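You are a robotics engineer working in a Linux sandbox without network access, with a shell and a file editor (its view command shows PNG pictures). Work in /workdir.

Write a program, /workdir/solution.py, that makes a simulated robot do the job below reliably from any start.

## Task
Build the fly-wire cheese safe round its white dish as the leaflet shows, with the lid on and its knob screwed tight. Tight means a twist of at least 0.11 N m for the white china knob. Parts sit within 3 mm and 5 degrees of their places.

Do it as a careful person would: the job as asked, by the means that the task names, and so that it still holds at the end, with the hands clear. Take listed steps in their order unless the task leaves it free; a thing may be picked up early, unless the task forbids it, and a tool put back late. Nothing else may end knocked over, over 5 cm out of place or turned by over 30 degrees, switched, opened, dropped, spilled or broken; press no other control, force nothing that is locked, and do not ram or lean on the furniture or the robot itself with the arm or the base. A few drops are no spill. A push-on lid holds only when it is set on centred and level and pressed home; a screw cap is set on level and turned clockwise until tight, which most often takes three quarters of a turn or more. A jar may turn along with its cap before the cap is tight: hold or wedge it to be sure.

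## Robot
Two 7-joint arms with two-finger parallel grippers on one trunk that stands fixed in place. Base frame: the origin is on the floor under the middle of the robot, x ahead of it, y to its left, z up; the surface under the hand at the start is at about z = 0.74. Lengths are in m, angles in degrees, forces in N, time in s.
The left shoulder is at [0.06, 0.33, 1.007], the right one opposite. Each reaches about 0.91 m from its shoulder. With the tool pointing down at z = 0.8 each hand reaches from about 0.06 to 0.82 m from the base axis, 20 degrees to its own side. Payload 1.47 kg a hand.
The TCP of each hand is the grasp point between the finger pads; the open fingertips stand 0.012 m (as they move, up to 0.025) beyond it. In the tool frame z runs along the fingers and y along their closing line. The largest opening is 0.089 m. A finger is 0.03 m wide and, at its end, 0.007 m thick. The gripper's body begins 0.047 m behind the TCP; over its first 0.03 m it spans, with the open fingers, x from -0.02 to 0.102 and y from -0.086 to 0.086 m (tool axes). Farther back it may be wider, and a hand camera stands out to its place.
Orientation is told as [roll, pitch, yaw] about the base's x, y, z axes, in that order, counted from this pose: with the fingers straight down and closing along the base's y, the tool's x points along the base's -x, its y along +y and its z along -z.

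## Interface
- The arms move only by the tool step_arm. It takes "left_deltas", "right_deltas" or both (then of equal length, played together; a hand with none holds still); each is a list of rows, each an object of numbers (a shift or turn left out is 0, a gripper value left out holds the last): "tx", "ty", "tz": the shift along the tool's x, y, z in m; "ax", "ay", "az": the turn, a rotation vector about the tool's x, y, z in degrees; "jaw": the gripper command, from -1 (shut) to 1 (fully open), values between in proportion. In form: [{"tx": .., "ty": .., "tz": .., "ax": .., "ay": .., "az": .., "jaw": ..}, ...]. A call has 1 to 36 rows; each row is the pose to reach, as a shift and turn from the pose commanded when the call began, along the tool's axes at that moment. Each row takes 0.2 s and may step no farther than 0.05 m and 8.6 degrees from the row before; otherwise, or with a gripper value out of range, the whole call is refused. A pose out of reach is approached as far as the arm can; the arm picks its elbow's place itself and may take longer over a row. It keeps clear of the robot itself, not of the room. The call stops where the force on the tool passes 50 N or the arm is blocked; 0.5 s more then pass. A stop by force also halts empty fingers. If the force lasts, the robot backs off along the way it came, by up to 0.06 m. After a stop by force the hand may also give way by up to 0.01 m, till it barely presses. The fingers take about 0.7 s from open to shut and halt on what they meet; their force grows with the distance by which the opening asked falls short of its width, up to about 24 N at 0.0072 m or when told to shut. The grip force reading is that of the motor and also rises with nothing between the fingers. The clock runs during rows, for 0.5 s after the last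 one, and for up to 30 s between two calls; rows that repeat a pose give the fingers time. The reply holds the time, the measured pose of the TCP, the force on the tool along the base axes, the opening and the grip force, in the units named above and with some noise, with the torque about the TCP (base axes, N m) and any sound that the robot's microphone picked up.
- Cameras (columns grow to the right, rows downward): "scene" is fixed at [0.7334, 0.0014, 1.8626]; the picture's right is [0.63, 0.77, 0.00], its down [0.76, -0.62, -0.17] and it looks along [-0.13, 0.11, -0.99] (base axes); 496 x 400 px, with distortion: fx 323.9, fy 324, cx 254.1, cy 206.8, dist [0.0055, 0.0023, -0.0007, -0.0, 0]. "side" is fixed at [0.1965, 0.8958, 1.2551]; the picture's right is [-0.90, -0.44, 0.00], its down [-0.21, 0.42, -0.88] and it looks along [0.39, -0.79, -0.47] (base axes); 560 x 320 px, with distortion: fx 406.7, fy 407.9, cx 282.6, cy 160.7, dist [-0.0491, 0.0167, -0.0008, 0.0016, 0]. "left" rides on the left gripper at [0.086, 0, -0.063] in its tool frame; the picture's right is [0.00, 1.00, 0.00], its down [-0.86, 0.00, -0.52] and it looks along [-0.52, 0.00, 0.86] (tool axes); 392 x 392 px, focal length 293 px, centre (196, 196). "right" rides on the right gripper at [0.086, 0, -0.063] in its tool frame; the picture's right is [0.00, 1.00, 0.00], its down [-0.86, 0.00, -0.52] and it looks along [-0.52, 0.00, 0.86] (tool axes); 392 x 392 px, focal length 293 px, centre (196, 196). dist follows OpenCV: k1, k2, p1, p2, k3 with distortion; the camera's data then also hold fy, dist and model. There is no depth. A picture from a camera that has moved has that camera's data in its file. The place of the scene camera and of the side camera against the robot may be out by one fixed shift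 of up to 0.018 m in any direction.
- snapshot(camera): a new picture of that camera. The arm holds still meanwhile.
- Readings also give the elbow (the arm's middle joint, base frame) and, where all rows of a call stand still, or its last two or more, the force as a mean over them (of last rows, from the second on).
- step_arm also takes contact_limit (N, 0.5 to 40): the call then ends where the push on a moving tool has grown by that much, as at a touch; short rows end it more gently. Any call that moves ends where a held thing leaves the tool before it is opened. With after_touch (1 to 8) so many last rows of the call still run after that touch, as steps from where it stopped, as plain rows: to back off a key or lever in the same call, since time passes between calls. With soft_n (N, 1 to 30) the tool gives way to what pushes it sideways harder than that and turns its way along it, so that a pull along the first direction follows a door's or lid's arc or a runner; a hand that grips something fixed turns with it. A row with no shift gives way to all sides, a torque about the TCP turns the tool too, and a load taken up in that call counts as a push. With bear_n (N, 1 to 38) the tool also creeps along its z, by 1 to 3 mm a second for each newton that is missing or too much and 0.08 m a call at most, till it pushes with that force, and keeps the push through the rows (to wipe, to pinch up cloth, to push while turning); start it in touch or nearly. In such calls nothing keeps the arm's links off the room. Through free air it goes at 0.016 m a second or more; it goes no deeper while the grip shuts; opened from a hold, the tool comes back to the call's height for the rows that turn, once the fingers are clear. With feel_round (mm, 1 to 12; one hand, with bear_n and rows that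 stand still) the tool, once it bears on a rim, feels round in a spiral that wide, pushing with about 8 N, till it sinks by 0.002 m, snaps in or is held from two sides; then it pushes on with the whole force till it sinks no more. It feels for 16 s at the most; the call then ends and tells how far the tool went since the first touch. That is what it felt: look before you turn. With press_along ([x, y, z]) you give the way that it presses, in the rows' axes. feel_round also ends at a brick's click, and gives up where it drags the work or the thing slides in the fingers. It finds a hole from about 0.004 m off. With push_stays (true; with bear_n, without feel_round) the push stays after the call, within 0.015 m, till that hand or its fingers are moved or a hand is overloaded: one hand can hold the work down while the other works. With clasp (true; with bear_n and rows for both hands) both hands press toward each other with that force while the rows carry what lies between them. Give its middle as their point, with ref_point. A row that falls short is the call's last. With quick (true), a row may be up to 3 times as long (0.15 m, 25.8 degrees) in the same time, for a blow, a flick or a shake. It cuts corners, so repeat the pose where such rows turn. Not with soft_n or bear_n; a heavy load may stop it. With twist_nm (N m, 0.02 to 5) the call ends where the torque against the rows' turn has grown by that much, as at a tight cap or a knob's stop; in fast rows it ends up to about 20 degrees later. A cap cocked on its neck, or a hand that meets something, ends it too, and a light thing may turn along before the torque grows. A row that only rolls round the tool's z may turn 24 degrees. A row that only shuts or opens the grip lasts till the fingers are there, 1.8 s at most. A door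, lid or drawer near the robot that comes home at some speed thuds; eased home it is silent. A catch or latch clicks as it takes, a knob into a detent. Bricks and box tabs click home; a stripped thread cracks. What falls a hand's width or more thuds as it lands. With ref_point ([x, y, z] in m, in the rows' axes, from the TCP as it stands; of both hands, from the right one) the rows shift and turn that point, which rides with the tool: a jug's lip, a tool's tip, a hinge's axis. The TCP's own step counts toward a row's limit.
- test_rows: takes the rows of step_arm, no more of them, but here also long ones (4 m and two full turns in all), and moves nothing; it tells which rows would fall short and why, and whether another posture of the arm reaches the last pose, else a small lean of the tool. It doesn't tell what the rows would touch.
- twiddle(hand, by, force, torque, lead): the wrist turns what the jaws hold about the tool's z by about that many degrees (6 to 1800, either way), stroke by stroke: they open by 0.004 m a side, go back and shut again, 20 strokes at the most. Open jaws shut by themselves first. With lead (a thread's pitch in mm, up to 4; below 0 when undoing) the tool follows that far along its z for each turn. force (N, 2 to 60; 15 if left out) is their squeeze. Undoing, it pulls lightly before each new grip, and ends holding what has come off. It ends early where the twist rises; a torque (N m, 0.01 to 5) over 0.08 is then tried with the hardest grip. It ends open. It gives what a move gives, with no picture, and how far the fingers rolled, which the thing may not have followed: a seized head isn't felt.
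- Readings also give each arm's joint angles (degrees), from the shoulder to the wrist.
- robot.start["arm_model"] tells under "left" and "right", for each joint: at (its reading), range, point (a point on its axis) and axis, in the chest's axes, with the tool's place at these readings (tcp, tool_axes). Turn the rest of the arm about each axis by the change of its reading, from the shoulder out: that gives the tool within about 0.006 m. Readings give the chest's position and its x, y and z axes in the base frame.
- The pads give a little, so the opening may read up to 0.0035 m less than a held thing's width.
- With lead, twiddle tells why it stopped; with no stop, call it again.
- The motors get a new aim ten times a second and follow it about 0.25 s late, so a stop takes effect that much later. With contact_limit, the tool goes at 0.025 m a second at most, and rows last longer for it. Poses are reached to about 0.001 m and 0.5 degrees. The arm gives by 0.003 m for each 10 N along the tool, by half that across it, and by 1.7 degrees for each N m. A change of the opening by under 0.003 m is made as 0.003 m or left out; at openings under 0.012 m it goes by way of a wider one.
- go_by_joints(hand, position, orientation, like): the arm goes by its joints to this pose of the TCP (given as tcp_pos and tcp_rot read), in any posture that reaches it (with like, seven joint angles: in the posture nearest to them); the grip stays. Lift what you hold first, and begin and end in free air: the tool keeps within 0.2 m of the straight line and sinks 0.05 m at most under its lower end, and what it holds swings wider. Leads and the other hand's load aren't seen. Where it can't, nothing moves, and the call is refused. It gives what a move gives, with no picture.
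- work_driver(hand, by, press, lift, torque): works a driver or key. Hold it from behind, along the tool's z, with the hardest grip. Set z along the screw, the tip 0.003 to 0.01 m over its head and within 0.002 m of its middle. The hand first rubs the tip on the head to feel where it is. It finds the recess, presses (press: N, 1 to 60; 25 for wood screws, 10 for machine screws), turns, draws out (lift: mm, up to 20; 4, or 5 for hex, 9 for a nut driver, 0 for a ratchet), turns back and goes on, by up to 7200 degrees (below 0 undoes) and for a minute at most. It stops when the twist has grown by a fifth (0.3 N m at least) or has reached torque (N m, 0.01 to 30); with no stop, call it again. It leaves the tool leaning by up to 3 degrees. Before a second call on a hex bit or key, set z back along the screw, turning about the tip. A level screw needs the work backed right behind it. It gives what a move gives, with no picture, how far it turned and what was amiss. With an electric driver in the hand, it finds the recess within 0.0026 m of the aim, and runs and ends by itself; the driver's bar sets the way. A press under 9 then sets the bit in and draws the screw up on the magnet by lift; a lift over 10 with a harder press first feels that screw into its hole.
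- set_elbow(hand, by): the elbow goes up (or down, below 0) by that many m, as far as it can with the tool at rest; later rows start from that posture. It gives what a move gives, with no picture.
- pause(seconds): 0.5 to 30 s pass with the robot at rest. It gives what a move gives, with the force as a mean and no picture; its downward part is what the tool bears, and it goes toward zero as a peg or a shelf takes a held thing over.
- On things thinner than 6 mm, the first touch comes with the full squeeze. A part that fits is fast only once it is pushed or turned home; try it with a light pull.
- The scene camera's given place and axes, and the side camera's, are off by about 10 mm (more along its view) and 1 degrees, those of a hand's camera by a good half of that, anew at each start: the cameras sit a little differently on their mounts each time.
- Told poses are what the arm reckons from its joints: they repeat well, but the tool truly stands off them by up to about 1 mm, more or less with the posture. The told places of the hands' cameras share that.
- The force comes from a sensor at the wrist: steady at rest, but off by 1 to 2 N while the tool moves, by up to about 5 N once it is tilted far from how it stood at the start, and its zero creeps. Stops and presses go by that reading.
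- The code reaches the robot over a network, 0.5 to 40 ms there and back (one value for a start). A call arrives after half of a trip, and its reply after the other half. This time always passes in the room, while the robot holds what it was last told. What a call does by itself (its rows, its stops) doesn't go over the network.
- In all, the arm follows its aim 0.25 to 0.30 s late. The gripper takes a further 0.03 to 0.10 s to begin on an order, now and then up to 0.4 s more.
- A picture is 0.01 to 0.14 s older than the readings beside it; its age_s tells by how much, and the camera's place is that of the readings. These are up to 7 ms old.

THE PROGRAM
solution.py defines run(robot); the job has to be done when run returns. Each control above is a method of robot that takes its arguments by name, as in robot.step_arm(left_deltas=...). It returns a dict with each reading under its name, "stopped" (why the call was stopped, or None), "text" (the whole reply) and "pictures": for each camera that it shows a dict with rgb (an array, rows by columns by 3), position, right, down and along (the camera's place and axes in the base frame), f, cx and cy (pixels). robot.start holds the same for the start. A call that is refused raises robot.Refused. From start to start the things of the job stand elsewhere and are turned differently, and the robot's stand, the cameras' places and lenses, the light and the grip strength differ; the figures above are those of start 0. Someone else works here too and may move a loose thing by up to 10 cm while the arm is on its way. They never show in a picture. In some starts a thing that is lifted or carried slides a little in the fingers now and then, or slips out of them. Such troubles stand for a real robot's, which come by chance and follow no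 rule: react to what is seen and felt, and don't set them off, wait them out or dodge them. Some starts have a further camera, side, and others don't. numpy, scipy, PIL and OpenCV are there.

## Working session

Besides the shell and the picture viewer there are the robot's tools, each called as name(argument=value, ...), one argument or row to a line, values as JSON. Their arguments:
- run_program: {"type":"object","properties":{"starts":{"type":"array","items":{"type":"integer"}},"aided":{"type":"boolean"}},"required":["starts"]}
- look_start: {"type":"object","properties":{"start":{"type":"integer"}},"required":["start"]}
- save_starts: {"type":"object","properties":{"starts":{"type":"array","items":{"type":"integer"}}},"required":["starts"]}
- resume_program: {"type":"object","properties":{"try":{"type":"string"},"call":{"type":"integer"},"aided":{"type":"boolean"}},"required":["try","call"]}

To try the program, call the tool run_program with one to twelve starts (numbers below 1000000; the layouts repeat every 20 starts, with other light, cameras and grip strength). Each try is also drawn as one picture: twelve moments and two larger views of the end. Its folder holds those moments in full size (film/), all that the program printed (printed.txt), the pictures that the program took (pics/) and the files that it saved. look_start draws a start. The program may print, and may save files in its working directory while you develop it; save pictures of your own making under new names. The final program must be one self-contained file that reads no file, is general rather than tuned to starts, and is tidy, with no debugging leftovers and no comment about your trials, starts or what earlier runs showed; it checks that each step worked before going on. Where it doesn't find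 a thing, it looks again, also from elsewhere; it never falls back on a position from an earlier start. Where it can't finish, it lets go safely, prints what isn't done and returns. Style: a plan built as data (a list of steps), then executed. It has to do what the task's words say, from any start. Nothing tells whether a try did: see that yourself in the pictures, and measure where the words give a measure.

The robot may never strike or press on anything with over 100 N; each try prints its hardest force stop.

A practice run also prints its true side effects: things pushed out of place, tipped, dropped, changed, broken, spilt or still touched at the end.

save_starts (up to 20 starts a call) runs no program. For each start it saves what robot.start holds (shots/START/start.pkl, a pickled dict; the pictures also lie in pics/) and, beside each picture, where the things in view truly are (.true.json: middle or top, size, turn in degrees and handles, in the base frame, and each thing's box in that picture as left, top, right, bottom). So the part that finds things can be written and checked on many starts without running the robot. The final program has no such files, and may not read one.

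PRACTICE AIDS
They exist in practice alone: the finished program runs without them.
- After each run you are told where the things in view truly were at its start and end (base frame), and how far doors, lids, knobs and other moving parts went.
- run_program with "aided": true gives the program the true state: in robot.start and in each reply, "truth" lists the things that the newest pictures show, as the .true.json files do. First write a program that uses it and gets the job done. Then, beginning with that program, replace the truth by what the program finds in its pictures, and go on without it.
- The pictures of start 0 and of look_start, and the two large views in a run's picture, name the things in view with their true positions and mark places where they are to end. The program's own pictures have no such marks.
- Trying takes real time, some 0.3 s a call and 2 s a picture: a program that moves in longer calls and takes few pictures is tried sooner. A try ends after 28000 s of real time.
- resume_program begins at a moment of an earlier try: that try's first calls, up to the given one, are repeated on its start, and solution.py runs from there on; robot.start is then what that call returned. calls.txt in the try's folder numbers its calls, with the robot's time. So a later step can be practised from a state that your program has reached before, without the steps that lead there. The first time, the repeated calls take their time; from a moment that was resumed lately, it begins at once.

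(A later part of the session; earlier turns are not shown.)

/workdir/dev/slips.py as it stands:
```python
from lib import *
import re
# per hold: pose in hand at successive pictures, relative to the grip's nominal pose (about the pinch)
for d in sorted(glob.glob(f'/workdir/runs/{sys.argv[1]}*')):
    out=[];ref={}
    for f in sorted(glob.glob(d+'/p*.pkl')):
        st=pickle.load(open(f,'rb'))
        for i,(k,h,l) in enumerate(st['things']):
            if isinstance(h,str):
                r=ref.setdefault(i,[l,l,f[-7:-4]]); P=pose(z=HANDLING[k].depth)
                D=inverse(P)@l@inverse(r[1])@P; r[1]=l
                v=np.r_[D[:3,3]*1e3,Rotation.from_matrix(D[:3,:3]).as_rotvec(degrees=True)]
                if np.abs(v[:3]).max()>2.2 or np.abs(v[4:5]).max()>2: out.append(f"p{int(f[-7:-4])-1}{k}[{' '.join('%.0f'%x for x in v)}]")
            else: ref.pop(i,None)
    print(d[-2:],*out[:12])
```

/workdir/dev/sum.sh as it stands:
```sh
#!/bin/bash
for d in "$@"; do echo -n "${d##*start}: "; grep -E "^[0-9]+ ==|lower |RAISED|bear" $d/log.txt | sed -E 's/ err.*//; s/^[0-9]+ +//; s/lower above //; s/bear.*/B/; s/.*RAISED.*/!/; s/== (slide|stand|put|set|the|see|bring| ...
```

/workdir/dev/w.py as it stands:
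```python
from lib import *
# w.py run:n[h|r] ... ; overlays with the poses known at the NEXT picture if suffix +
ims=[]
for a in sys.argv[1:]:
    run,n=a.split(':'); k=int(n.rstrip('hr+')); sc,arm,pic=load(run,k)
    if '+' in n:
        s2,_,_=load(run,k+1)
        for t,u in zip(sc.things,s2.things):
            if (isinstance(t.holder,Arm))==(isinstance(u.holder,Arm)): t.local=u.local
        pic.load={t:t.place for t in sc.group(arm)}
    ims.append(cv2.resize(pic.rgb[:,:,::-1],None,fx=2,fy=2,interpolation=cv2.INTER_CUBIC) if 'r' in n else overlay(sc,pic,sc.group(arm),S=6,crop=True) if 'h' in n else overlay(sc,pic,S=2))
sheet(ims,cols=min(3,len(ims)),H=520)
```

run_program(
  starts=[111,108,107,112,103,99,82,84,81,85,77,78],
)

```text
start 111: the program ran to its end; ended at 717 s after 469 calls; force stops 0; side effects: none; picture: runs/025_start111/film.png
truly, at the start (base frame, m): oak safe base middle [0.63, -0.006, 0.751], turned -90.0 degrees; grooved corner post middle [0.532, 0.346, 0.811], turned -87.0 degrees; fly-wire panel middle [0.682, 0.222, 0.798], turned -107.0 degrees; grooved corner post middle [0.535, 0.292, 0.811], turned 3.0 degrees; fly-wire panel middle [0.726, 0.209, 0.798], turned -107.0 degrees; grooved corner post middle [0.538, 0.238, 0.811], turned -87.0 degrees; fly-wire panel middle [0.77, 0.196, 0.798], turned -107.0 degrees; grooved corner post middle [0.541, 0.184, 0.811], turned -177.0 degrees; fly-wire panel middle [0.815, 0.183, 0.798], turned -107.0 degrees; white cheese dish middle [0.756, 0.438, 0.754], turned 40.0 degrees; square top frame middle [0.539, -0.223, 0.747], turned -88.0 degrees; green safe lid middle [0.772, -0.236, 0.759], turned 15.0 degrees; white china knob middle [0.5, -0.078,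 0.754], turned 117.0 degrees; post rack middle [0.537, 0.265, 0.751], turned -87.0 degrees
truly, at the end (base frame, m): oak safe base middle [0.57, 0.013, 0.751], turned -90.0 degrees; grooved corner post middle [0.642, -0.059, 0.811], turned 90.0 degrees; fly-wire panel middle [0.642, 0.012, 0.814], turned 90.0 degrees; grooved corner post middle [0.642, 0.085, 0.811], turned -180.0 degrees; fly-wire panel middle [0.57, -0.059, 0.814], turned 0.0 degrees; grooved corner post middle [0.498, -0.059, 0.811], turned 0.0 degrees; fly-wire panel middle [0.57, 0.085, 0.814], turned 0.0 degrees; grooved corner post middle [0.498, 0.085, 0.811], turned -90.0 degrees; fly-wire panel middle [0.498, 0.013, 0.814], turned 90.0 degrees; white cheese dish middle [0.571, 0.013, 0.77], turned -19.0 degrees; square top frame middle [0.57, 0.013, 0.874], turned -90.0 degrees; green safe lid middle [0.57, 0.013, 0.892], turned -91.0 degrees; white china knob middle [0.57, 0.013, 0.916], turned 26.0 degrees; living room light switch middle [0.6, -0.537, 1.15], slid to -0.0 (shut 0.0, open 0.003)
truly, parts that move: living room light switch slides from 0 (shut) to 3 (open) mm: -0 at the start, -0 to -0 on the way, -0 at the end
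The cheese safe is built and its knob is tight.

start 108: the program ran to its end; ended at 370 s after 227 calls; force stops 0; side effects: none; picture: runs/025_start108/film.png
truly, at the start (base frame, m): oak safe base middle [0.496, -0.124, 0.751], turned 12.0 degrees; grooved corner post middle [0.517, 0.172, 0.811], turned -118.0 degrees; fly-wire panel middle [0.644, 0.097, 0.798], turned -57.0 degrees; grooved corner post middle [0.491, 0.125, 0.811], turned -28.0 degrees; fly-wire panel middle [0.683, 0.122, 0.798], turned -57.0 degrees; grooved corner post middle [0.466, 0.077, 0.811], turned -118.0 degrees; fly-wire panel middle [0.722, 0.147, 0.798], turned -57.0 degrees; grooved corner post middle [0.441, 0.029, 0.811], turned 152.0 degrees; fly-wire panel middle [0.76, 0.171, 0.798], turned -57.0 degrees; white cheese dish middle [0.595, 0.329, 0.754], turned 173.0 degrees; square top frame middle [0.568, -0.421, 0.747], turned -95.0 degrees; green safe lid middle [0.712, -0.222, 0.759], turned -14.0 degrees; white china knob middle [0.851, -0.31, 0.754], turned -85.0 degrees; post rack middle [0.479, 0.101, 0.751], turned -118.0 degrees; panel rack middle [0.702, 0.134, 0.75], turned -57.0 degrees
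truly, at the end (base frame, m): oak safe base middle [0.517, -0.123, 0.751], turned -3.0 degrees; grooved corner post middle [0.517, 0.172, 0.811], turned -118.0 degrees; fly-wire panel middle [0.644, 0.097, 0.798], turned -57.0 degrees; grooved corner post middle [0.491, 0.125, 0.811], turned -28.0 degrees; fly-wire panel middle [0.683, 0.122, 0.798], turned -57.0 degrees; grooved corner post middle [0.466, 0.077, 0.811], turned -118.0 degrees; fly-wire panel middle [0.722, 0.147, 0.798], turned -57.0 degrees; grooved corner post middle [0.441, 0.029, 0.811], turned 152.0 degrees; fly-wire panel middle [0.76, 0.171, 0.798], turned -57.0 degrees; white cheese dish middle [0.517, -0.124, 0.77], turned 108.0 degrees; square top frame middle [0.568, -0.421, 0.747], turned -95.0 degrees; green safe lid middle [0.712, -0.222, 0.759], turned -14.0 degrees; white china knob middle [0.851, -0.31, 0.754], turned -85.0 degrees; living room light switch middle [0.55, -0.637, 1.15], slid to -0.0 (shut 0.0, open 0.003)
truly, parts that move: living room light switch slides from 0 (shut) to 3 (open) mm: -0 at the start, -0 to -0 on the way, -0 at the end
stand post 1 in the base: the post keeps showing elsewhere
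stand post 1 in the base: the post keeps showing elsewhere
stand post 1 in the base: the post keeps showing elsewhere
stand post 1 in the base: the post keeps showing elsewhere
Not done: stand post 1 in the base; stand post 2 in the base; stand post 3 in the base; stand post 4 in the base; see that the panels are still within reach; slide panel 1 into the grooves; slide panel 2 into the grooves; slide panel 3 into the grooves; slide panel 4 into the grooves; set the top frame on the pegs; put the lid on; set the knob on its stud; screw the knob tight; take the hands clear

start 107: the program ran to its end; ended at 665 s after 426 calls; force stops 0; side effects: none; picture: runs/025_start107/film.png
truly, at the start (base frame, m): oak safe base middle [0.682, -0.052, 0.751], turned -92.0 degrees; grooved corner post middle [0.503, 0.18, 0.811], turned -96.0 degrees; fly-wire panel middle [0.583, 0.174, 0.798], turned -96.0 degrees; grooved corner post middle [0.497, 0.126, 0.811], turned -6.0 degrees; fly-wire panel middle [0.629, 0.169, 0.798], turned -96.0 degrees; grooved corner post middle [0.492, 0.072, 0.811], turned -96.0 degrees; fly-wire panel middle [0.675, 0.164, 0.798], turned -96.0 degrees; grooved corner post middle [0.486, 0.019, 0.811], turned 174.0 degrees; fly-wire panel middle [0.721, 0.159, 0.798], turned -96.0 degrees; white cheese dish middle [0.768, 0.368, 0.754], turned -4.0 degrees; square top frame middle [0.533, -0.421, 0.747], turned 72.0 degrees; green safe lid middle [0.778, -0.285, 0.759], turned -115.0 degrees; white china knob middle [0.693, -0.466, 0.754], turned -178.0 degrees; post rack middle [0.494, 0.099, 0.751], turned -96.0 degrees; panel rack middle [0.652, 0.167, 0.75], turned -96.0 degrees
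truly, at the end (base frame, m): oak safe base middle [0.625, -0.051, 0.751], turned -92.0 degrees; grooved corner post middle [0.694, -0.125, 0.811], turned 88.0 degrees; fly-wire panel middle [0.697, -0.053, 0.814], turned -92.0 degrees; grooved corner post middle [0.7, 0.019, 0.811], turned 178.0 degrees; fly-wire panel middle [0.622, -0.122, 0.814], turned -2.0 degrees; grooved corner post middle [0.55, -0.12, 0.811], turned -2.0 degrees; fly-wire panel middle [0.628, 0.022, 0.814], turned -2.0 degrees; grooved corner post middle [0.556, 0.024, 0.811], turned -92.0 degrees; fly-wire panel middle [0.553, -0.047, 0.814], turned -92.0 degrees; white cheese dish middle [0.625, -0.05, 0.77], turned -36.0 degrees; square top frame middle [0.625, -0.051, 0.874], turned -93.0 degrees; green safe lid middle [0.625, -0.051, 0.892], turned -93.0 degrees; white china knob middle [0.625, -0.051, 0.916], turned 178.0 degrees; living room light switch middle [0.55, -0.587, 1.15], slid to -0.0 (shut 0.0, open 0.003)
truly, parts that move: living room light switch slides from 0 (shut) to 3 (open) mm: -0 at the start, -0 to -0 on the way, -0 at the end
The cheese safe is built and its knob is tight.

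start 112: the program ran to its end; ended at 684 s after 428 calls; force stops 0; side effects: none; picture: runs/025_start112/film.png
truly, at the start (base frame, m): oak safe base middle [0.685, -0.132, 0.751], turned 85.0 degrees; grooved corner post middle [0.44, 0.211, 0.811], turned -70.0 degrees; fly-wire panel middle [0.627, 0.115, 0.798], turned -71.0 degrees; grooved corner post middle [0.458, 0.161, 0.811], turned 20.0 degrees; fly-wire panel middle [0.671, 0.129, 0.798], turned -71.0 degrees; grooved corner post middle [0.477, 0.11, 0.811], turned -70.0 degrees; fly-wire panel middle [0.714, 0.144, 0.798], turned -71.0 degrees; grooved corner post middle [0.495, 0.059, 0.811], turned -160.0 degrees; fly-wire panel middle [0.758, 0.159, 0.798], turned -71.0 degrees; white cheese dish middle [0.675, 0.324, 0.754], turned 175.0 degrees; square top frame middle [0.476, -0.182, 0.747], turned 177.0 degrees; green safe lid middle [0.743, -0.439, 0.759], turned 165.0 degrees; white china knob middle [0.608, -0.406, 0.754], turned 61.0 degrees; post rack middle [0.467, 0.135, 0.751], turned -70.0 degrees
truly, at the end (base frame, m): oak safe base middle [0.525, -0.113, 0.751], turned 85.0 degrees; grooved corner post middle [0.591, -0.191, 0.811], turned 85.0 degrees; fly-wire panel middle [0.597, -0.119, 0.814], turned -95.0 degrees; grooved corner post middle [0.603, -0.047, 0.811], turned 176.0 degrees; fly-wire panel middle [0.519, -0.185, 0.814], turned -5.0 degrees; grooved corner post middle [0.447, -0.179, 0.811], turned -5.0 degrees; fly-wire panel middle [0.531, -0.041, 0.814], turned 175.0 degrees; grooved corner post middle [0.459, -0.035, 0.811], turned -95.0 degrees; fly-wire panel middle [0.453, -0.107, 0.814], turned -95.0 degrees; white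 cheese dish middle [0.525, -0.113, 0.77], turned 170.0 degrees; square top frame middle [0.525, -0.113, 0.874], turned -5.0 degrees; green safe lid middle [0.525, -0.113, 0.892], turned 84.0 degrees; white china knob middle [0.525, -0.113, 0.916], turned -28.0 degrees; living room light switch middle [0.55, -0.637, 1.15], slid to -0.0 (shut 0.0, open 0.003)
truly, parts that move: living room light switch slides from 0 (shut) to 3 (open) mm: -0 at the start, -0 to -0 on the way, -0 at the end
The cheese safe is built and its knob is tight.

start 103: the program ran to its end; ended at 508 s after 312 calls; force stops 0; side effects: none; picture: runs/025_start103/film.png
truly, at the start (base frame, m): oak safe base middle [0.499, -0.056, 0.751], turned -102.0 degrees; grooved corner post middle [0.448, 0.254, 0.811], turned -87.0 degrees; fly-wire panel middle [0.649, 0.222, 0.798], turned -114.0 degrees; grooved corner post middle [0.451, 0.2, 0.811], turned 3.0 degrees; fly-wire panel middle [0.691, 0.204, 0.798], turned -114.0 degrees; grooved corner post middle [0.454, 0.146, 0.811], turned -87.0 degrees; fly-wire panel middle [0.733, 0.185, 0.798], turned -114.0 degrees; grooved corner post middle [0.457, 0.092, 0.811], turned -177.0 degrees; fly-wire panel middle [0.775, 0.166, 0.798], turned -114.0 degrees; white cheese dish middle [0.502, 0.393, 0.754], turned -31.0 degrees; square top frame middle [0.52, -0.262, 0.747], turned -90.0 degrees; green safe lid middle [0.723, -0.242, 0.759], turned 163.0 degrees; white china knob middle [0.553, -0.441, 0.754], turned -10.0 degrees; post rack middle [0.452, 0.173, 0.751], turned -87.0 degrees; panel rack middle [0.712, 0.194, 0.75], turned -114.0 degrees
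truly, at the end (base frame, m): oak safe base middle [0.52, -0.054, 0.751], turned -86.0 degrees; grooved corner post middle [0.596, -0.122, 0.811], turned 94.0 degrees; fly-wire panel middle [0.621, 0.24, 0.798], turned -122.0 degrees; grooved corner post middle [0.063, 0.197, 0.056], turned 92.0 degrees; fly-wire panel middle [0.661, 0.216, 0.798], turned -122.0 degrees; grooved corner post middle [0.454, 0.146, 0.811], turned -87.0 degrees; fly-wire panel middle [0.7, 0.192, 0.798], turned -122.0 degrees; grooved corner post middle [0.456, 0.092, 0.811], turned -177.0 degrees; fly-wire panel middle [0.74, 0.168, 0.798], turned -122.0 degrees; white cheese dish middle [0.52, -0.055, 0.77], turned -88.0 degrees; square top frame middle [0.52, -0.262, 0.747], turned -90.0 degrees; green safe lid middle [0.723, -0.242, 0.759], turned 163.0 degrees; white china knob middle [0.553, -0.441, 0.754], turned -10.0 degrees; living room light switch middle [0.55, -0.587, 1.15], slid to -0.0 (shut 0.0, open 0.003)
truly, parts that move: living room light switch slides from 0 (shut) to 3 (open) mm: -0 at the start, -0 to -0 on the way, -0 at the end
stand post 2 in the base: the post has slipped out of the fingers
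stand post 2 in the base: not found: post
stand post 2 in the base: not found: post
stand post 2 in the base: not found: post
Not done: stand post 2 in the base; stand post 3 in the base; stand post 4 in the base; see that the panels are still within reach; slide panel 1 into the grooves; slide panel 2 into the grooves; slide panel 3 into the grooves; slide panel 4 into the grooves; set the top frame on the pegs; put the lid on; set the knob on its stud; screw the knob tight; take the hands clear

start 99: the program ran to its end; ended at 641 s after 408 calls; force stops 0; side effects: none; picture: runs/025_start99/film.png
truly, at the start (base frame, m): oak safe base middle [0.471, 0.056, 0.751], turned 89.0 degrees; grooved corner post middle [0.398, 0.363, 0.811], turned -78.0 degrees; fly-wire panel middle [0.621, 0.284, 0.798], turned -99.0 degrees; grooved corner post middle [0.409, 0.31, 0.811], turned 12.0 degrees; fly-wire panel middle [0.666, 0.277, 0.798], turned -99.0 degrees; grooved corner post middle [0.421, 0.257, 0.811], turned -78.0 degrees; fly-wire panel middle [0.712, 0.269, 0.798], turned -99.0 degrees; grooved corner post middle [0.432, 0.204, 0.811], turned -168.0 degrees; fly-wire panel middle [0.757, 0.262, 0.798], turned -99.0 degrees; white cheese dish middle [0.706, 0.475, 0.754], turned 20.0 degrees; square top frame middle [0.567, -0.198, 0.747], turned 89.0 degrees; green safe lid middle [0.686, 0.061, 0.759], turned 155.0 degrees; white china knob middle [0.748, -0.102, 0.754], turned -155.0 degrees; post rack middle [0.415, 0.283, 0.751], turned -78.0 degrees; panel rack middle [0.689, 0.273, 0.75], turned -99.0 degrees
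truly, at the end (base frame, m): oak safe base middle [0.471, 0.056, 0.751], turned 89.0 degrees; grooved corner post middle [0.542, -0.018, 0.811], turned 89.0 degrees; fly-wire panel middle [0.543, 0.054, 0.814], turned -92.0 degrees; grooved corner post middle [0.545, 0.126, 0.811], turned 179.0 degrees; fly-wire panel middle [0.47, -0.016, 0.814], turned -2.0 degrees; grooved corner post middle [0.398, -0.014, 0.811], turned -1.0 degrees; fly-wire panel middle [0.473, 0.128, 0.814], turned -2.0 degrees; grooved corner post middle [0.401, 0.13, 0.811], turned -91.0 degrees; fly-wire panel middle [0.399, 0.058, 0.814], turned 89.0 degrees; white cheese dish middle [0.471, 0.055, 0.77], turned -162.0 degrees; square top frame middle [0.471, 0.056, 0.874], turned 178.0 degrees; green safe lid middle [0.471, 0.056, 0.892], turned -93.0 degrees; white china knob middle [0.471, 0.056, 0.916], turned -8.0 degrees; living room light switch middle [0.5, -0.487, 1.15], slid to -0.0 (shut 0.0, open 0.003)
truly, parts that move: living room light switch slides from 0 (shut) to 3 (open) mm: -0 at the start, -0 to -0 on the way, -0 at the end
The cheese safe is built and its knob is tight.

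start 82: the program ran to its end; ended at 623 s after 410 calls; force stops 0; side effects: none; picture: runs/025_start82/film.png
truly, at the start (base frame, m): oak safe base middle [0.533, -0.03, 0.751], turned -89.0 degrees; grooved corner post middle [0.392, 0.151, 0.811], turned -103.0 degrees; fly-wire panel middle [0.523, 0.198, 0.798], turned -83.0 degrees; grooved corner post middle [0.38, 0.099, 0.811], turned -13.0 degrees; fly-wire panel middle [0.568, 0.204, 0.798], turned -83.0 degrees; grooved corner post middle [0.367, 0.046, 0.811], turned -103.0 degrees; fly-wire panel middle [0.614, 0.209, 0.798], turned -83.0 degrees; grooved corner post middle [0.355, -0.006, 0.811], turned 167.0 degrees; fly-wire panel middle [0.66, 0.214, 0.798], turned -83.0 degrees; white cheese dish middle [0.46, 0.401, 0.754], turned 97.0 degrees; square top frame middle [0.467, -0.23, 0.747], turned -88.0 degrees; green safe lid middle [0.672, -0.344, 0.759], turned 173.0 degrees; white china knob middle [0.426, -0.435, 0.754], turned -61.0 degrees; post rack middle [0.374, 0.073, 0.751], turned -103.0 degrees; panel rack middle [0.591, 0.206, 0.75], turned -83.0 degrees
truly, at the end (base frame, m): oak safe base middle [0.534, -0.03, 0.751], turned -89.0 degrees; grooved corner post middle [0.606, -0.101, 0.811], turned 91.0 degrees; fly-wire panel middle [0.606, -0.029, 0.814], turned -90.0 degrees; grooved corner post middle [0.605, 0.043, 0.811], turned -179.0 degrees; fly-wire panel middle [0.534, -0.102, 0.814], turned -180.0 degrees; grooved corner post middle [0.462, -0.102, 0.811], turned 1.0 degrees; fly-wire panel middle [0.533, 0.043, 0.814], turned -180.0 degrees; grooved corner post middle [0.461, 0.042, 0.811], turned -89.0 degrees; fly-wire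 panel middle [0.462, -0.03, 0.814], turned 90.0 degrees; white cheese dish middle [0.535, -0.03, 0.77], turned 159.0 degrees; square top frame middle [0.534, -0.03, 0.874], turned 90.0 degrees; green safe lid middle [0.534, -0.03, 0.892], turned 89.0 degrees; white china knob middle [0.534, -0.03, 0.916], turned -151.0 degrees; living room light switch middle [0.45, -0.587, 1.15], slid to -0.0 (shut 0.0, open 0.003)
truly, parts that move: living room light switch slides from 0 (shut) to 3 (open) mm: -0 at the start, -0 to -0 on the way, -0 at the end
The cheese safe is built and its knob is tight.

start 84: the program ran to its end; ended at 729 s after 446 calls; force stops 0; side effects: none; picture: runs/025_start84/film.png
truly, at the start (base frame, m): oak safe base middle [0.402, -0.175, 0.751], turned -123.0 degrees; grooved corner post middle [0.355, 0.19, 0.811], turned -123.0 degrees; fly-wire panel middle [0.436, 0.045, 0.798], turned -88.0 degrees; grooved corner post middle [0.326, 0.144, 0.811], turned -33.0 degrees; fly-wire panel middle [0.482, 0.046, 0.798], turned -88.0 degrees; grooved corner post middle [0.297, 0.099, 0.811], turned -123.0 degrees; fly-wire panel middle [0.528, 0.048, 0.798], turned -88.0 degrees; grooved corner post middle [0.268, 0.053, 0.811], turned 147.0 degrees; fly-wire panel middle [0.574, 0.049, 0.798], turned -88.0 degrees; white cheese dish middle [0.61, 0.248, 0.754], turned -180.0 degrees; square top frame middle [0.343, -0.432, 0.747], turned -120.0 degrees; green safe lid middle [0.625, -0.457, 0.759], turned -91.0 degrees; white china knob middle [0.568, -0.229, 0.754], turned 96.0 degrees; post rack middle [0.312, 0.122, 0.751], turned -123.0 degrees; cheese safe leaflet middle [0.736, -0.122, 0.873],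 turned -96.0 degrees; panel rack middle [0.505, 0.047, 0.75], turned -88.0 degrees
truly, at the end (base frame, m): oak safe base middle [0.402, -0.175, 0.751], turned -123.0 degrees; grooved corner post middle [0.502, -0.154, 0.811], turned 147.0 degrees; fly-wire panel middle [0.463, -0.214, 0.814], turned -123.0 degrees; grooved corner post middle [0.423, -0.275, 0.811], turned 57.0 degrees; fly-wire panel middle [0.363, -0.235, 0.814], turned -33.0 degrees; grooved corner post middle [0.302, -0.196, 0.811], turned -33.0 degrees; fly-wire panel middle [0.442, -0.115, 0.814], turned -33.0 degrees; grooved corner post middle [0.381, -0.076, 0.811], turned -123.0 degrees; fly-wire panel middle [0.342, -0.136, 0.814], turned -123.0 degrees; white cheese dish middle [0.402, -0.175, 0.77], turned 147.0 degrees; square top frame middle [0.402, -0.175, 0.874], turned -123.0 degrees; green safe lid middle [0.402, -0.175, 0.892], turned -34.0 degrees; white china knob middle [0.402, -0.175, 0.916], turned -146.0 degrees
truly, parts that move: living room light switch slides from 0 (shut) to 3 (open) mm: -0 at the start, -0 to -0 on the way, -0 at the end
slide panel 2 into the grooves: the panel has slipped out of the fingers
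The cheese safe is built and its knob is tight.

start 81: the program ran to its end; ended at 653 s after 413 calls; force stops 0; side effects: none; picture: runs/025_start81/film.png
truly, at the start (base frame, m): oak safe base middle [0.662, -0.021, 0.751], turned -89.0 degrees; grooved corner post middle [0.463, 0.309, 0.811], turned -77.0 degrees; fly-wire panel middle [0.592, 0.176, 0.798], turned -83.0 degrees; grooved corner post middle [0.476, 0.256, 0.811], turned 13.0 degrees; fly-wire panel middle [0.638, 0.182, 0.798], turned -83.0 degrees; grooved corner post middle [0.488, 0.204, 0.811], turned -77.0 degrees; fly-wire panel middle [0.683, 0.187, 0.798], turned -83.0 degrees; grooved corner post middle [0.5, 0.151, 0.811], turned -167.0 degrees; fly-wire panel middle [0.729, 0.193, 0.798], turned -83.0 degrees; white cheese dish middle [0.66, 0.388, 0.754], turned 171.0 degrees; square top frame middle [0.502, -0.279, 0.747], turned -5.0 degrees; green safe lid middle [0.762, -0.354, 0.759], turned 156.0 degrees; white china knob middle [0.726, -0.194, 0.754], turned 59.0 degrees; post rack middle [0.482, 0.23, 0.751], turned -77.0 degrees; panel rack middle [0.66, 0.185, 0.75], turned -83.0 degrees
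truly, at the end (base frame, m): oak safe base middle [0.583, -0.042, 0.751], turned -90.0 degrees; grooved corner post middle [0.655, -0.113, 0.811], turned 90.0 degrees; fly-wire panel middle [0.655, -0.042, 0.814], turned -90.0 degrees; grooved corner post middle [0.654, 0.031, 0.811], turned -180.0 degrees; fly-wire panel middle [0.583, -0.114, 0.814], turned -180.0 degrees; grooved corner post middle [0.511, -0.114, 0.811], turned 1.0 degrees; fly-wire panel middle [0.583, 0.03, 0.814], turned -180.0 degrees; grooved corner post middle [0.51, 0.03, 0.811], turned -90.0 degrees; fly-wire panel middle [0.511, -0.042, 0.814], turned -90.0 degrees; white cheese dish middle [0.583, -0.042, 0.77], turned 173.0 degrees; square top frame middle [0.583, -0.042, 0.874], turned 90.0 degrees; green safe lid middle [0.583, -0.042, 0.892], turned 179.0 degrees; white china knob middle [0.583, -0.042, 0.916], turned 93.0 degrees; living room light switch middle [0.55, -0.537, 1.15], slid to -0.0 (shut 0.0, open 0.003)
truly, parts that move: living room light switch slides from 0 (shut) to 3 (open) mm: -0 at the start, -0 to -0 on the way, -0 at the end
The cheese safe is built and its knob is tight.

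start 85: the program ran to its end; ended at 679 s after 444 calls; force stops 0; side effects: none; picture: runs/025_start85/film.png
truly, at the start (base frame, m): oak safe base middle [0.509, -0.039, 0.751], turned 85.0 degrees; grooved corner post middle [0.487, 0.285, 0.811], turned -69.0 degrees; fly-wire panel middle [0.661, 0.207, 0.798], turned -102.0 degrees; grooved corner post middle [0.506, 0.235, 0.811], turned 21.0 degrees; fly-wire panel middle [0.706, 0.198, 0.798], turned -102.0 degrees; grooved corner post middle [0.526, 0.184, 0.811], turned -69.0 degrees; fly-wire panel middle [0.751, 0.188, 0.798], turned -102.0 degrees; grooved corner post middle [0.545, 0.134, 0.811], turned -159.0 degrees; fly-wire panel middle [0.796, 0.179, 0.798], turned -102.0 degrees; white cheese dish middle [0.725, 0.373, 0.754], turned -88.0 degrees; square top frame middle [0.58, -0.345, 0.747], turned -108.0 degrees; green safe lid middle [0.727, -0.104, 0.759], turned 4.0 degrees; white china knob middle [0.778, -0.313, 0.754], turned -104.0 degrees; post rack middle [0.516, 0.209, 0.751], turned -69.0 degrees
truly, at the end (base frame, m): oak safe base middle [0.509, -0.038, 0.751], turned 85.0 degrees; grooved corner post middle [0.575, -0.116, 0.811], turned 86.0 degrees; fly-wire panel middle [0.581, -0.044, 0.814], turned -95.0 degrees; grooved corner post middle [0.587, 0.027, 0.811], turned 175.0 degrees; fly-wire panel middle [0.503, -0.11, 0.814], turned -5.0 degrees; grooved corner post middle [0.431, -0.104, 0.811], turned -5.0 degrees; fly-wire panel middle [0.516, 0.033, 0.814], turned -5.0 degrees; grooved corner post middle [0.444, 0.039, 0.811], turned -95.0 degrees; fly-wire panel middle [0.438, -0.032, 0.814], turned 85.0 degrees; white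 cheese dish middle [0.51, -0.038, 0.77], turned 177.0 degrees; square top frame middle [0.509, -0.038, 0.874], turned 175.0 degrees; green safe lid middle [0.509, -0.038, 0.892], turned -96.0 degrees; white china knob middle [0.509, -0.038, 0.916], turned 160.0 degrees; living room light switch middle [0.55, -0.587, 1.15], slid to -0.0 (shut 0.0, open 0.003)
truly, parts that move: living room light switch slides from 0 (shut) to 3 (open) mm: -0 at the start, -0 to -0 on the way, -0 at the end
The cheese safe is built and its knob is tight.

start 77: the program ran to its end; ended at 814 s after 522 calls; force stops 0; side effects: none; picture: runs/025_start77/film.png
truly, at the start (base frame, m): oak safe base middle [0.736, -0.085, 0.751], turned 95.0 degrees; grooved corner post middle [0.454, 0.235, 0.811], turned -64.0 degrees; fly-wire panel middle [0.599, 0.135, 0.798], turned -91.0 degrees; grooved corner post middle [0.477, 0.187, 0.811], turned 26.0 degrees; fly-wire panel middle [0.645, 0.135, 0.798], turned -91.0 degrees; grooved corner post middle [0.5, 0.138, 0.811], turned -64.0 degrees; fly-wire panel middle [0.691, 0.134, 0.798], turned -91.0 degrees; grooved corner post middle [0.524, 0.089, 0.811], turned -154.0 degrees; fly-wire panel middle [0.737, 0.133, 0.798], turned -91.0 degrees; white cheese dish middle [0.707, 0.308, 0.754], turned -102.0 degrees; square top frame middle [0.548, -0.3, 0.747], turned -176.0 degrees; green safe lid middle [0.804, -0.393, 0.759], turned -99.0 degrees; white china knob middle [0.589, -0.491, 0.754], turned 78.0 degrees
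truly, at the end (base frame, m): oak safe base middle [0.558, -0.084, 0.751], turned 95.0 degrees; grooved corner post middle [0.636, -0.149, 0.811], turned 95.0 degrees; fly-wire panel middle [0.564, -0.155, 0.814], turned 5.0 degrees; grooved corner post middle [0.493, -0.162, 0.811], turned 5.0 degrees; fly-wire panel middle [0.63, -0.078, 0.814], turned -85.0 degrees; grooved corner post middle [0.623, -0.005, 0.811], turned -174.0 degrees; fly-wire panel middle [0.486, -0.089, 0.814], turned 95.0 degrees; grooved corner post middle [0.48, -0.018, 0.811], turned -85.0 degrees; fly-wire panel middle [0.552, -0.012, 0.814], turned 5.0 degrees; white cheese dish middle [0.559, -0.084, 0.77], turned -151.0 degrees; square top frame middle [0.558, -0.084, 0.874], turned -85.0 degrees; green safe lid middle [0.558, -0.084, 0.892], turned 4.0 degrees; white china knob middle [0.558, -0.084, 0.916], turned 171.0 degrees
put the dish into the recess: the dish has slipped out of the fingers
put the lid on: the base is not where it was
The cheese safe is built and its knob is tight.

start 78: the program ran to its end; ended at 716 s after 475 calls; force stops 0; side effects: none; picture: runs/025_start78/film.png
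truly, at the start (base frame, m): oak safe base middle [0.656, -0.011, 0.751], turned -89.0 degrees; grooved corner post middle [0.501, 0.281, 0.811], turned -80.0 degrees; fly-wire panel middle [0.639, 0.226, 0.798], turned -86.0 degrees; grooved corner post middle [0.511, 0.227, 0.811], turned 10.0 degrees; fly-wire panel middle [0.685, 0.23, 0.798], turned -86.0 degrees; grooved corner post middle [0.52, 0.174, 0.811], turned -80.0 degrees; fly-wire panel middle [0.731, 0.233, 0.798], turned -86.0 degrees; grooved corner post middle [0.53, 0.121, 0.811], turned -170.0 degrees; fly-wire panel middle [0.777, 0.237, 0.798], turned -86.0 degrees; white cheese dish middle [0.698, 0.41, 0.754], turned 134.0 degrees; square top frame middle [0.589, -0.268, 0.747], turned -101.0 degrees; green safe lid middle [0.786, -0.197, 0.759], turned -90.0 degrees; white china knob middle [0.569, -0.471, 0.754], turned -28.0 degrees; post rack middle [0.515, 0.201, 0.751], turned -80.0 degrees; living room light switch middle [0.6, -0.537, 1.15], slid to -0.0 (shut 0.0, open 0.003); panel rack middle [0.708, 0.232, 0.75], turned -86.0 degrees
truly, at the end (base frame, m): oak safe base middle [0.597, -0.011, 0.751], turned -75.0 degrees; grooved corner post middle [0.686, -0.062, 0.811], turned 106.0 degrees; fly-wire panel middle [0.616, -0.081, 0.814], turned 15.0 degrees; grooved corner post middle [0.547, -0.1, 0.811], turned 15.0 degrees; fly-wire panel middle [0.667, 0.007, 0.814], turned 105.0 degrees; grooved corner post middle [0.648, 0.077, 0.811], turned -165.0 degrees; fly-wire panel middle [0.527, -0.03, 0.814], turned 105.0 degrees; grooved corner post middle [0.509, 0.039, 0.811], turned -75.0 degrees; fly-wire panel middle [0.578, 0.058, 0.814], turned -165.0 degrees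; white cheese dish middle [0.597, -0.012, 0.77], turned 91.0 degrees; square top frame middle [0.597, -0.011, 0.874], turned 15.0 degrees; green safe lid middle [0.597, -0.011, 0.892], turned -166.0 degrees; white china knob middle [0.597, -0.011, 0.916], turned -104.0 degrees; living room light switch middle [0.6, -0.537, 1.15], slid to -0.0 (shut 0.0, open 0.003)
truly, parts that move: living room light switch slides from 0 (shut) to 3 (open) mm: -0 at the start, -0 to -0 on the way, -0 at the end
The cheese safe is built and its knob is tight.
```

```bash
cd /workdir; u(){ awk '{k=$0; sub(/^[0-9]+ +/,"",k)} k!=p{print} {p=k}'; }; echo "#108"; grep -A22 -m1 "== stand post 1" runs/025_start108/log.txt | u | cut -c1-150; echo "#103"; grep -A6 -m1 "== stand post 2" runs/025_start103/log.txt | u| cut -c1-200; grep -B3 -A3 -m1 "left the tool" runs/025_start103/log.txt | cut -c1-200; echo "#84"; grep -B3 -A3 -m1 "RAISED\|left the tool" runs/025_start84/log.txt | cut -c1-200;  echo "#77"; grep -B4 -A1 "RAISED\|left the tool" runs/025_start77/log.txt | cut -c1-200; dev/sum.sh runs/025*
```

```text
#108
95 == stand post 1 in the base
104    p14 post_rack 0.76/437 [ 0.2 -0.3 -0.1]
104    p14 post_rack 0.75/437 [ 0.2 -0.3 -0.1]
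111    p15 post_rack 0.82/385 [-0.3  0.3  0. ]
111    p15 post_rack 0.81/385 [-0.3  0.3  0. ]
120    p16 post_rack 0.80/411 [ 0.2 -0.2 -0.1]
128    p17 post_rack 0.81/388 [-0.4  0.3  0.1]
128    p17 post_rack 0.81/387 [-0.4  0.3  0.1]
128    p17 post_rack 0.80/388 [-0.4  0.3  0.1]
136    p18 post_rack 0.78/410 [ 0.5 -0.5 -0.1]
136   take RAISED Trouble('the post keeps showing elsewhere')
171    p22 base 1.00/722 [ 0.4 -0.4 -0.1]
171    p22 frame 0.99/578 [-0.1  0.2  0. ]
171    p22 lid 0.84/456 [-0.   0.3  0. ]
171    p22 lid 0.83/456 [-0.   0.3  0. ]
171    p22 lid 0.84/456 [-0.   0.3  0. ]
171    p19 panel_rack 0.89/1916 [-0.1 -0.4  0. ]
#103
151 == stand post 2 in the base
160    p20 post_rack 0.95/326 [-0.1 -0.4 -0.1]
167    p21 post_rack 0.97/248 [0.2 0.1 0. ]
172   take post left tilt 0 w=19.9 at [451.3 200.2] q=[ 22.  -2.  -3. 138.  -0.  44. -69.]
178    stop l stopped (left hand): the held thing left the tool; the commanded pose  [ 491.2  289.7 1196. ] F [ 1.9 -1.  -2.1] heard: thud, thud
160    p20 post_rack 0.95/326 [-0.1 -0.4 -0.1]
167    p21 post_rack 0.97/248 [0.2 0.1 0. ]
172   take post left tilt 0 w=19.9 at [451.3 200.2] q=[ 22.  -2.  -3. 138.  -0.  44. -69.]
178    stop l stopped (left hand): the held thing left the tool; the commanded pose  [ 491.2  289.7 1196. ] F [ 1.9 -1.  -2.1] heard: thud, thud
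178   insert RAISED Trouble('the post has slipped out of the fingers')
207    p25 base 0.94/1058 [ 1.1 -0.4  0.1]
207    p25 base 0.94/1058 [ 1.1 -0.4  0.1]
#84
310    p36 panel_rack 0.75/449 [-0.6 -1.  -0. ]
310    p36 panel_rack 0.76/449 [-0.6 -1.  -0. ]
316   take panel left tilt 0 w=5.5 at [481.6  46.7] q=[ 32.  15.   1. 119.  -0.  46. 125.]
321    stop l stopped (left hand): the held thing left the tool; the commanded pose  [ 485.1    5.4 1016.6] F [ 0.7 -0.5  0.3] heard: thud
321   insert RAISED Trouble('the panel has slipped out of the fingers')
354    p40 base 0.91/1784 [-0.2  0.3  0.1]
354    p40 base 0.91/1784 [-0.2  0.3  0.1]
#77
87    p10 dish@hand 0.83/53 [-0.   0.1 -4.9  0.  -0.1 -5.1]
87    p10 dish@hand 0.58/53 [-0.2  0.4 -3.8 -0.8 -3.8 -9.1]
87    p10 dish@hand 0.26/53 [-3.8  1.1 -3.5  2.4 -1.   0. ]
87   measure_in_hand dish True p10 [  -0.1   34.2   52.7 -165.1   -0.     0. ]
89    stop l stopped (left hand): the held thing left the tool; the commanded pose  [685.1 349.8 868.7] F [-0.3 -0.1 -6.8]
89   insert RAISED Trouble('the dish has slipped out of the fingers')
118    p14 base 0.99/630 [-0.4  0.5  0. ]
--
561    p67 base 0.67/12 [-0.1  0.  -0.2]
561    p67 base/frame 0.67/12 [ 0.  -0.1 -0.1]
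561    p67 base/frame 0.67/12 [ 0.  -0.1 -0.1]
561    p67 base/frame 0.67/12 [-0.1  0.  -0.2]
561   insert RAISED Trouble('the base is not where it was')
566    p68 lid@hand 0.30/58 [ 0.3 -0.   0.2 -0.4 -0.5 -0. ]
103: |pa |di -0.2 |po -0.1 |po ! ! ! ! 
107: |pa |di 0.6 |po -0.2 |po 1.2 |po 0.3 |po -0.1 |pa 0.1 |pa 0.5 |pa 0.6 |pa 0.5 |to 0.8 |li -0.3 |kn 0.3 |kn  
108: |pa |di -0.3 |po ! |po ! |po ! |po ! 
111: |pa 0.0 |di 0.1 |po 0.1 |po -0.0 |po 0.6 |po -0.2 |pa 0.9 |pa 0.1 |pa 0.8 |pa 1.3 |to 0.8 |li 0.4 |kn 0.3 |kn  
112: |pa 0.8 |di -0.5 |po -0.5 |po -1.0 |po 0.1 |po -0.2 |pa 0.7 |pa -0.4 |pa -0.4 |pa 0.5 |to 0.5 |li -0.4 |kn -0.4 |kn  
77: |pa |di ! |di -0.4 |po -0.1 |po -0.1 |po 0.3 |po 13.4 B |pa 1.2 |pa 3.2 |pa -0.2 |pa 1.1 |to 0.8 |li 6.3 ! 1.1 |li 0.1 |kn 0.2 |kn  
78: |pa |di -0.2 |po -0.1 |po 0.1 |po -0.2 |po -0.0 |pa -0.7 |pa -0.3 |pa 0.0 |pa -0.1 |to 0.8 |li 0.0 |kn 0.6 -0.0 |kn  
81: |pa |di -1.1 |po -0.6 |po -0.9 |po -0.3 |po -0.8 |pa -0.7 |pa 0.0 |pa -0.1 |pa 0.0 |to 0.1 |li -1.0 |kn 1.6 |kn  
82: |pa |di -0.1 |po 0.3 |po 0.1 |po 0.0 |po -0.2 |pa 0.6 |pa 0.1 |pa 0.5 |pa 1.0 |to 0.7 |li -0.0 |kn -0.1 |kn  
84: |pa |di -1.5 |po -0.5 |po 14.5 B |po 14.4 B |po -0.3 |pa 0.8 |pa ! |pa -2.2 |pa -0.1 |pa 0.6 |to 0.8 |li 0.3 |kn -0.3 |kn  
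85: |pa |di 0.3 |po -0.2 |po -0.2 |po 0.4 |po -0.2 |pa 1.4 |pa 0.9 |pa 2.1 |pa 2.7 |to 0.8 |li -0.0 |kn 0.6 -0.2 |kn  
99: |pa |di 0.0 |po 0.1 |po 0.1 |po 0.3 |po -0.5 |pa -0.1 |pa -0.2 |pa -0.3 |pa 0.3 |to 1.1 |li 0.2 |kn -0.5 -0.4 |kn  
```

View /workdir/runs/025_start103/film.png

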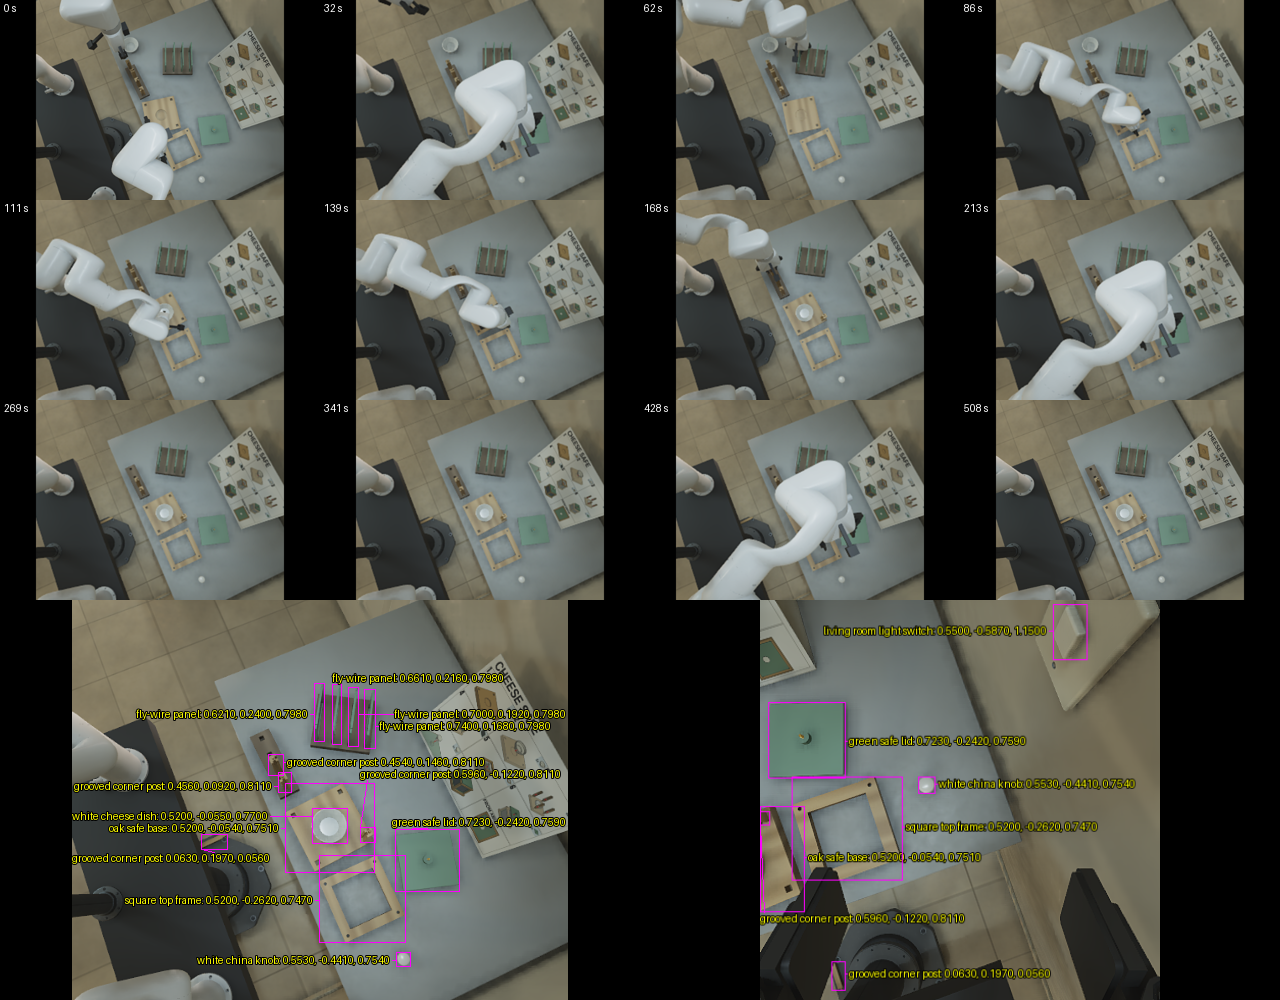

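```bash
cd /workdir; u(){ awk '{k=$0; sub(/^[0-9]+ +/,"",k)} k!=p{print} {p=k}'; }; grep -A70 -m1 "left the tool" runs/025_start84/log.txt | u | grep -E "panel |==|take|lower" | cut -c1-150 | head -24; cd dev; python3 slips.py 025; python3 w.py 025_start84:37r 025_start84:38r 025_start84:43r 025_start108:14 025_start108:15 025_start77:67
```

```text
321   insert RAISED Trouble('the panel has slipped out of the fingers')
354    p40 panel 0.18/353 [-0.6 -0.5  0. ]
354    p40 panel 0.22/336 [-0.1 -4.7 -0.9]
354    p40 panel 0.30/464 [14.4 10.7 12.9]
354    p37 panel 0.37/320 [ 2.6 -0.8  0.8]
354    p37 panel 0.37/304 [ 2.5 -1.1  1.8]
354    p37 panel 0.51/333 [15.3 -3.1 11.6]
354    p40 panel 0.21/414 [ 1.3  0.6 -0.6]
354    p40 panel 0.23/460 [-11.  -2.  -1.]
354    p40 panel 0.24/527 [-17.7 -16.6   6.1]
354    p37 panel 0.37/268 [ 1.7 -1.9  0.7]
354    p37 panel 0.42/301 [ 0.9 -2.8 -0.4]
354    p37 panel 0.43/324 [12.4 -5.5  4.7]
354    p40 panel 0.13/416 [-2.  -0.6  0.3]
354    p40 panel 0.25/431 [-2.1  3.9  5.8]
354    p40 panel 0.30/464 [ -9.9 -12.    7. ]
354    p37 panel 0.35/279 [1.6 0.8 0.2]
354    p37 panel 0.32/276 [1.6 1.6 0.6]
354    p37 panel 0.53/328 [7.7 3.7 5.5]
354    p37 panel 0.47/289 [-0.8 -0.2  1.1]
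354    p37 panel 0.46/290 [-0.6 -0.2  1.2]
354    p37 panel 0.69/370 [-3.6  6.5  6.7]
354 == slide panel 2 into the grooves
368    p43 panel 0.19/185 [ 0.6 -0.9 -0.1]
03 p13dish[0 0 3 2 0 0]
07 p10dish[-2 0 2 -5 1 2] p21post[-3 -0 9 -0 -0 0] p52frame[0 -0 5 0 0 -0]
08 p11dish[0 0 4 -0 1 0]
11 p15dish[-3 1 2 -3 0 2]
12 p23post[-1 -0 22 0 0 -0]
77 p37post[-1 0 14 -0 0 0] p46panel[-1 -0 -3 -0 1 -0] p54panel[1 -0 3 -0 2 -0] p78lid[0 -0 4 0 0 2]
78 p17post[1 0 2 -0 0 -0] p43panel[-0 -0 3 0 1 0] p61knob[-0 0 -0 0 2 -0]
81
82
84 p14post[-1 0 2 -0 -3 0] p45panel[-0 0 -18 -0 0 0] p64lid[-1 0 6 0 0 -2]
85 p15post[-0 0 13 -0 -2 0] p37panel[-0 -0 4 -0 1 -0] p45panel[1 0 3 -0 0 -0] p50frame[-0 0 5 -0 -0 -0]
99
```

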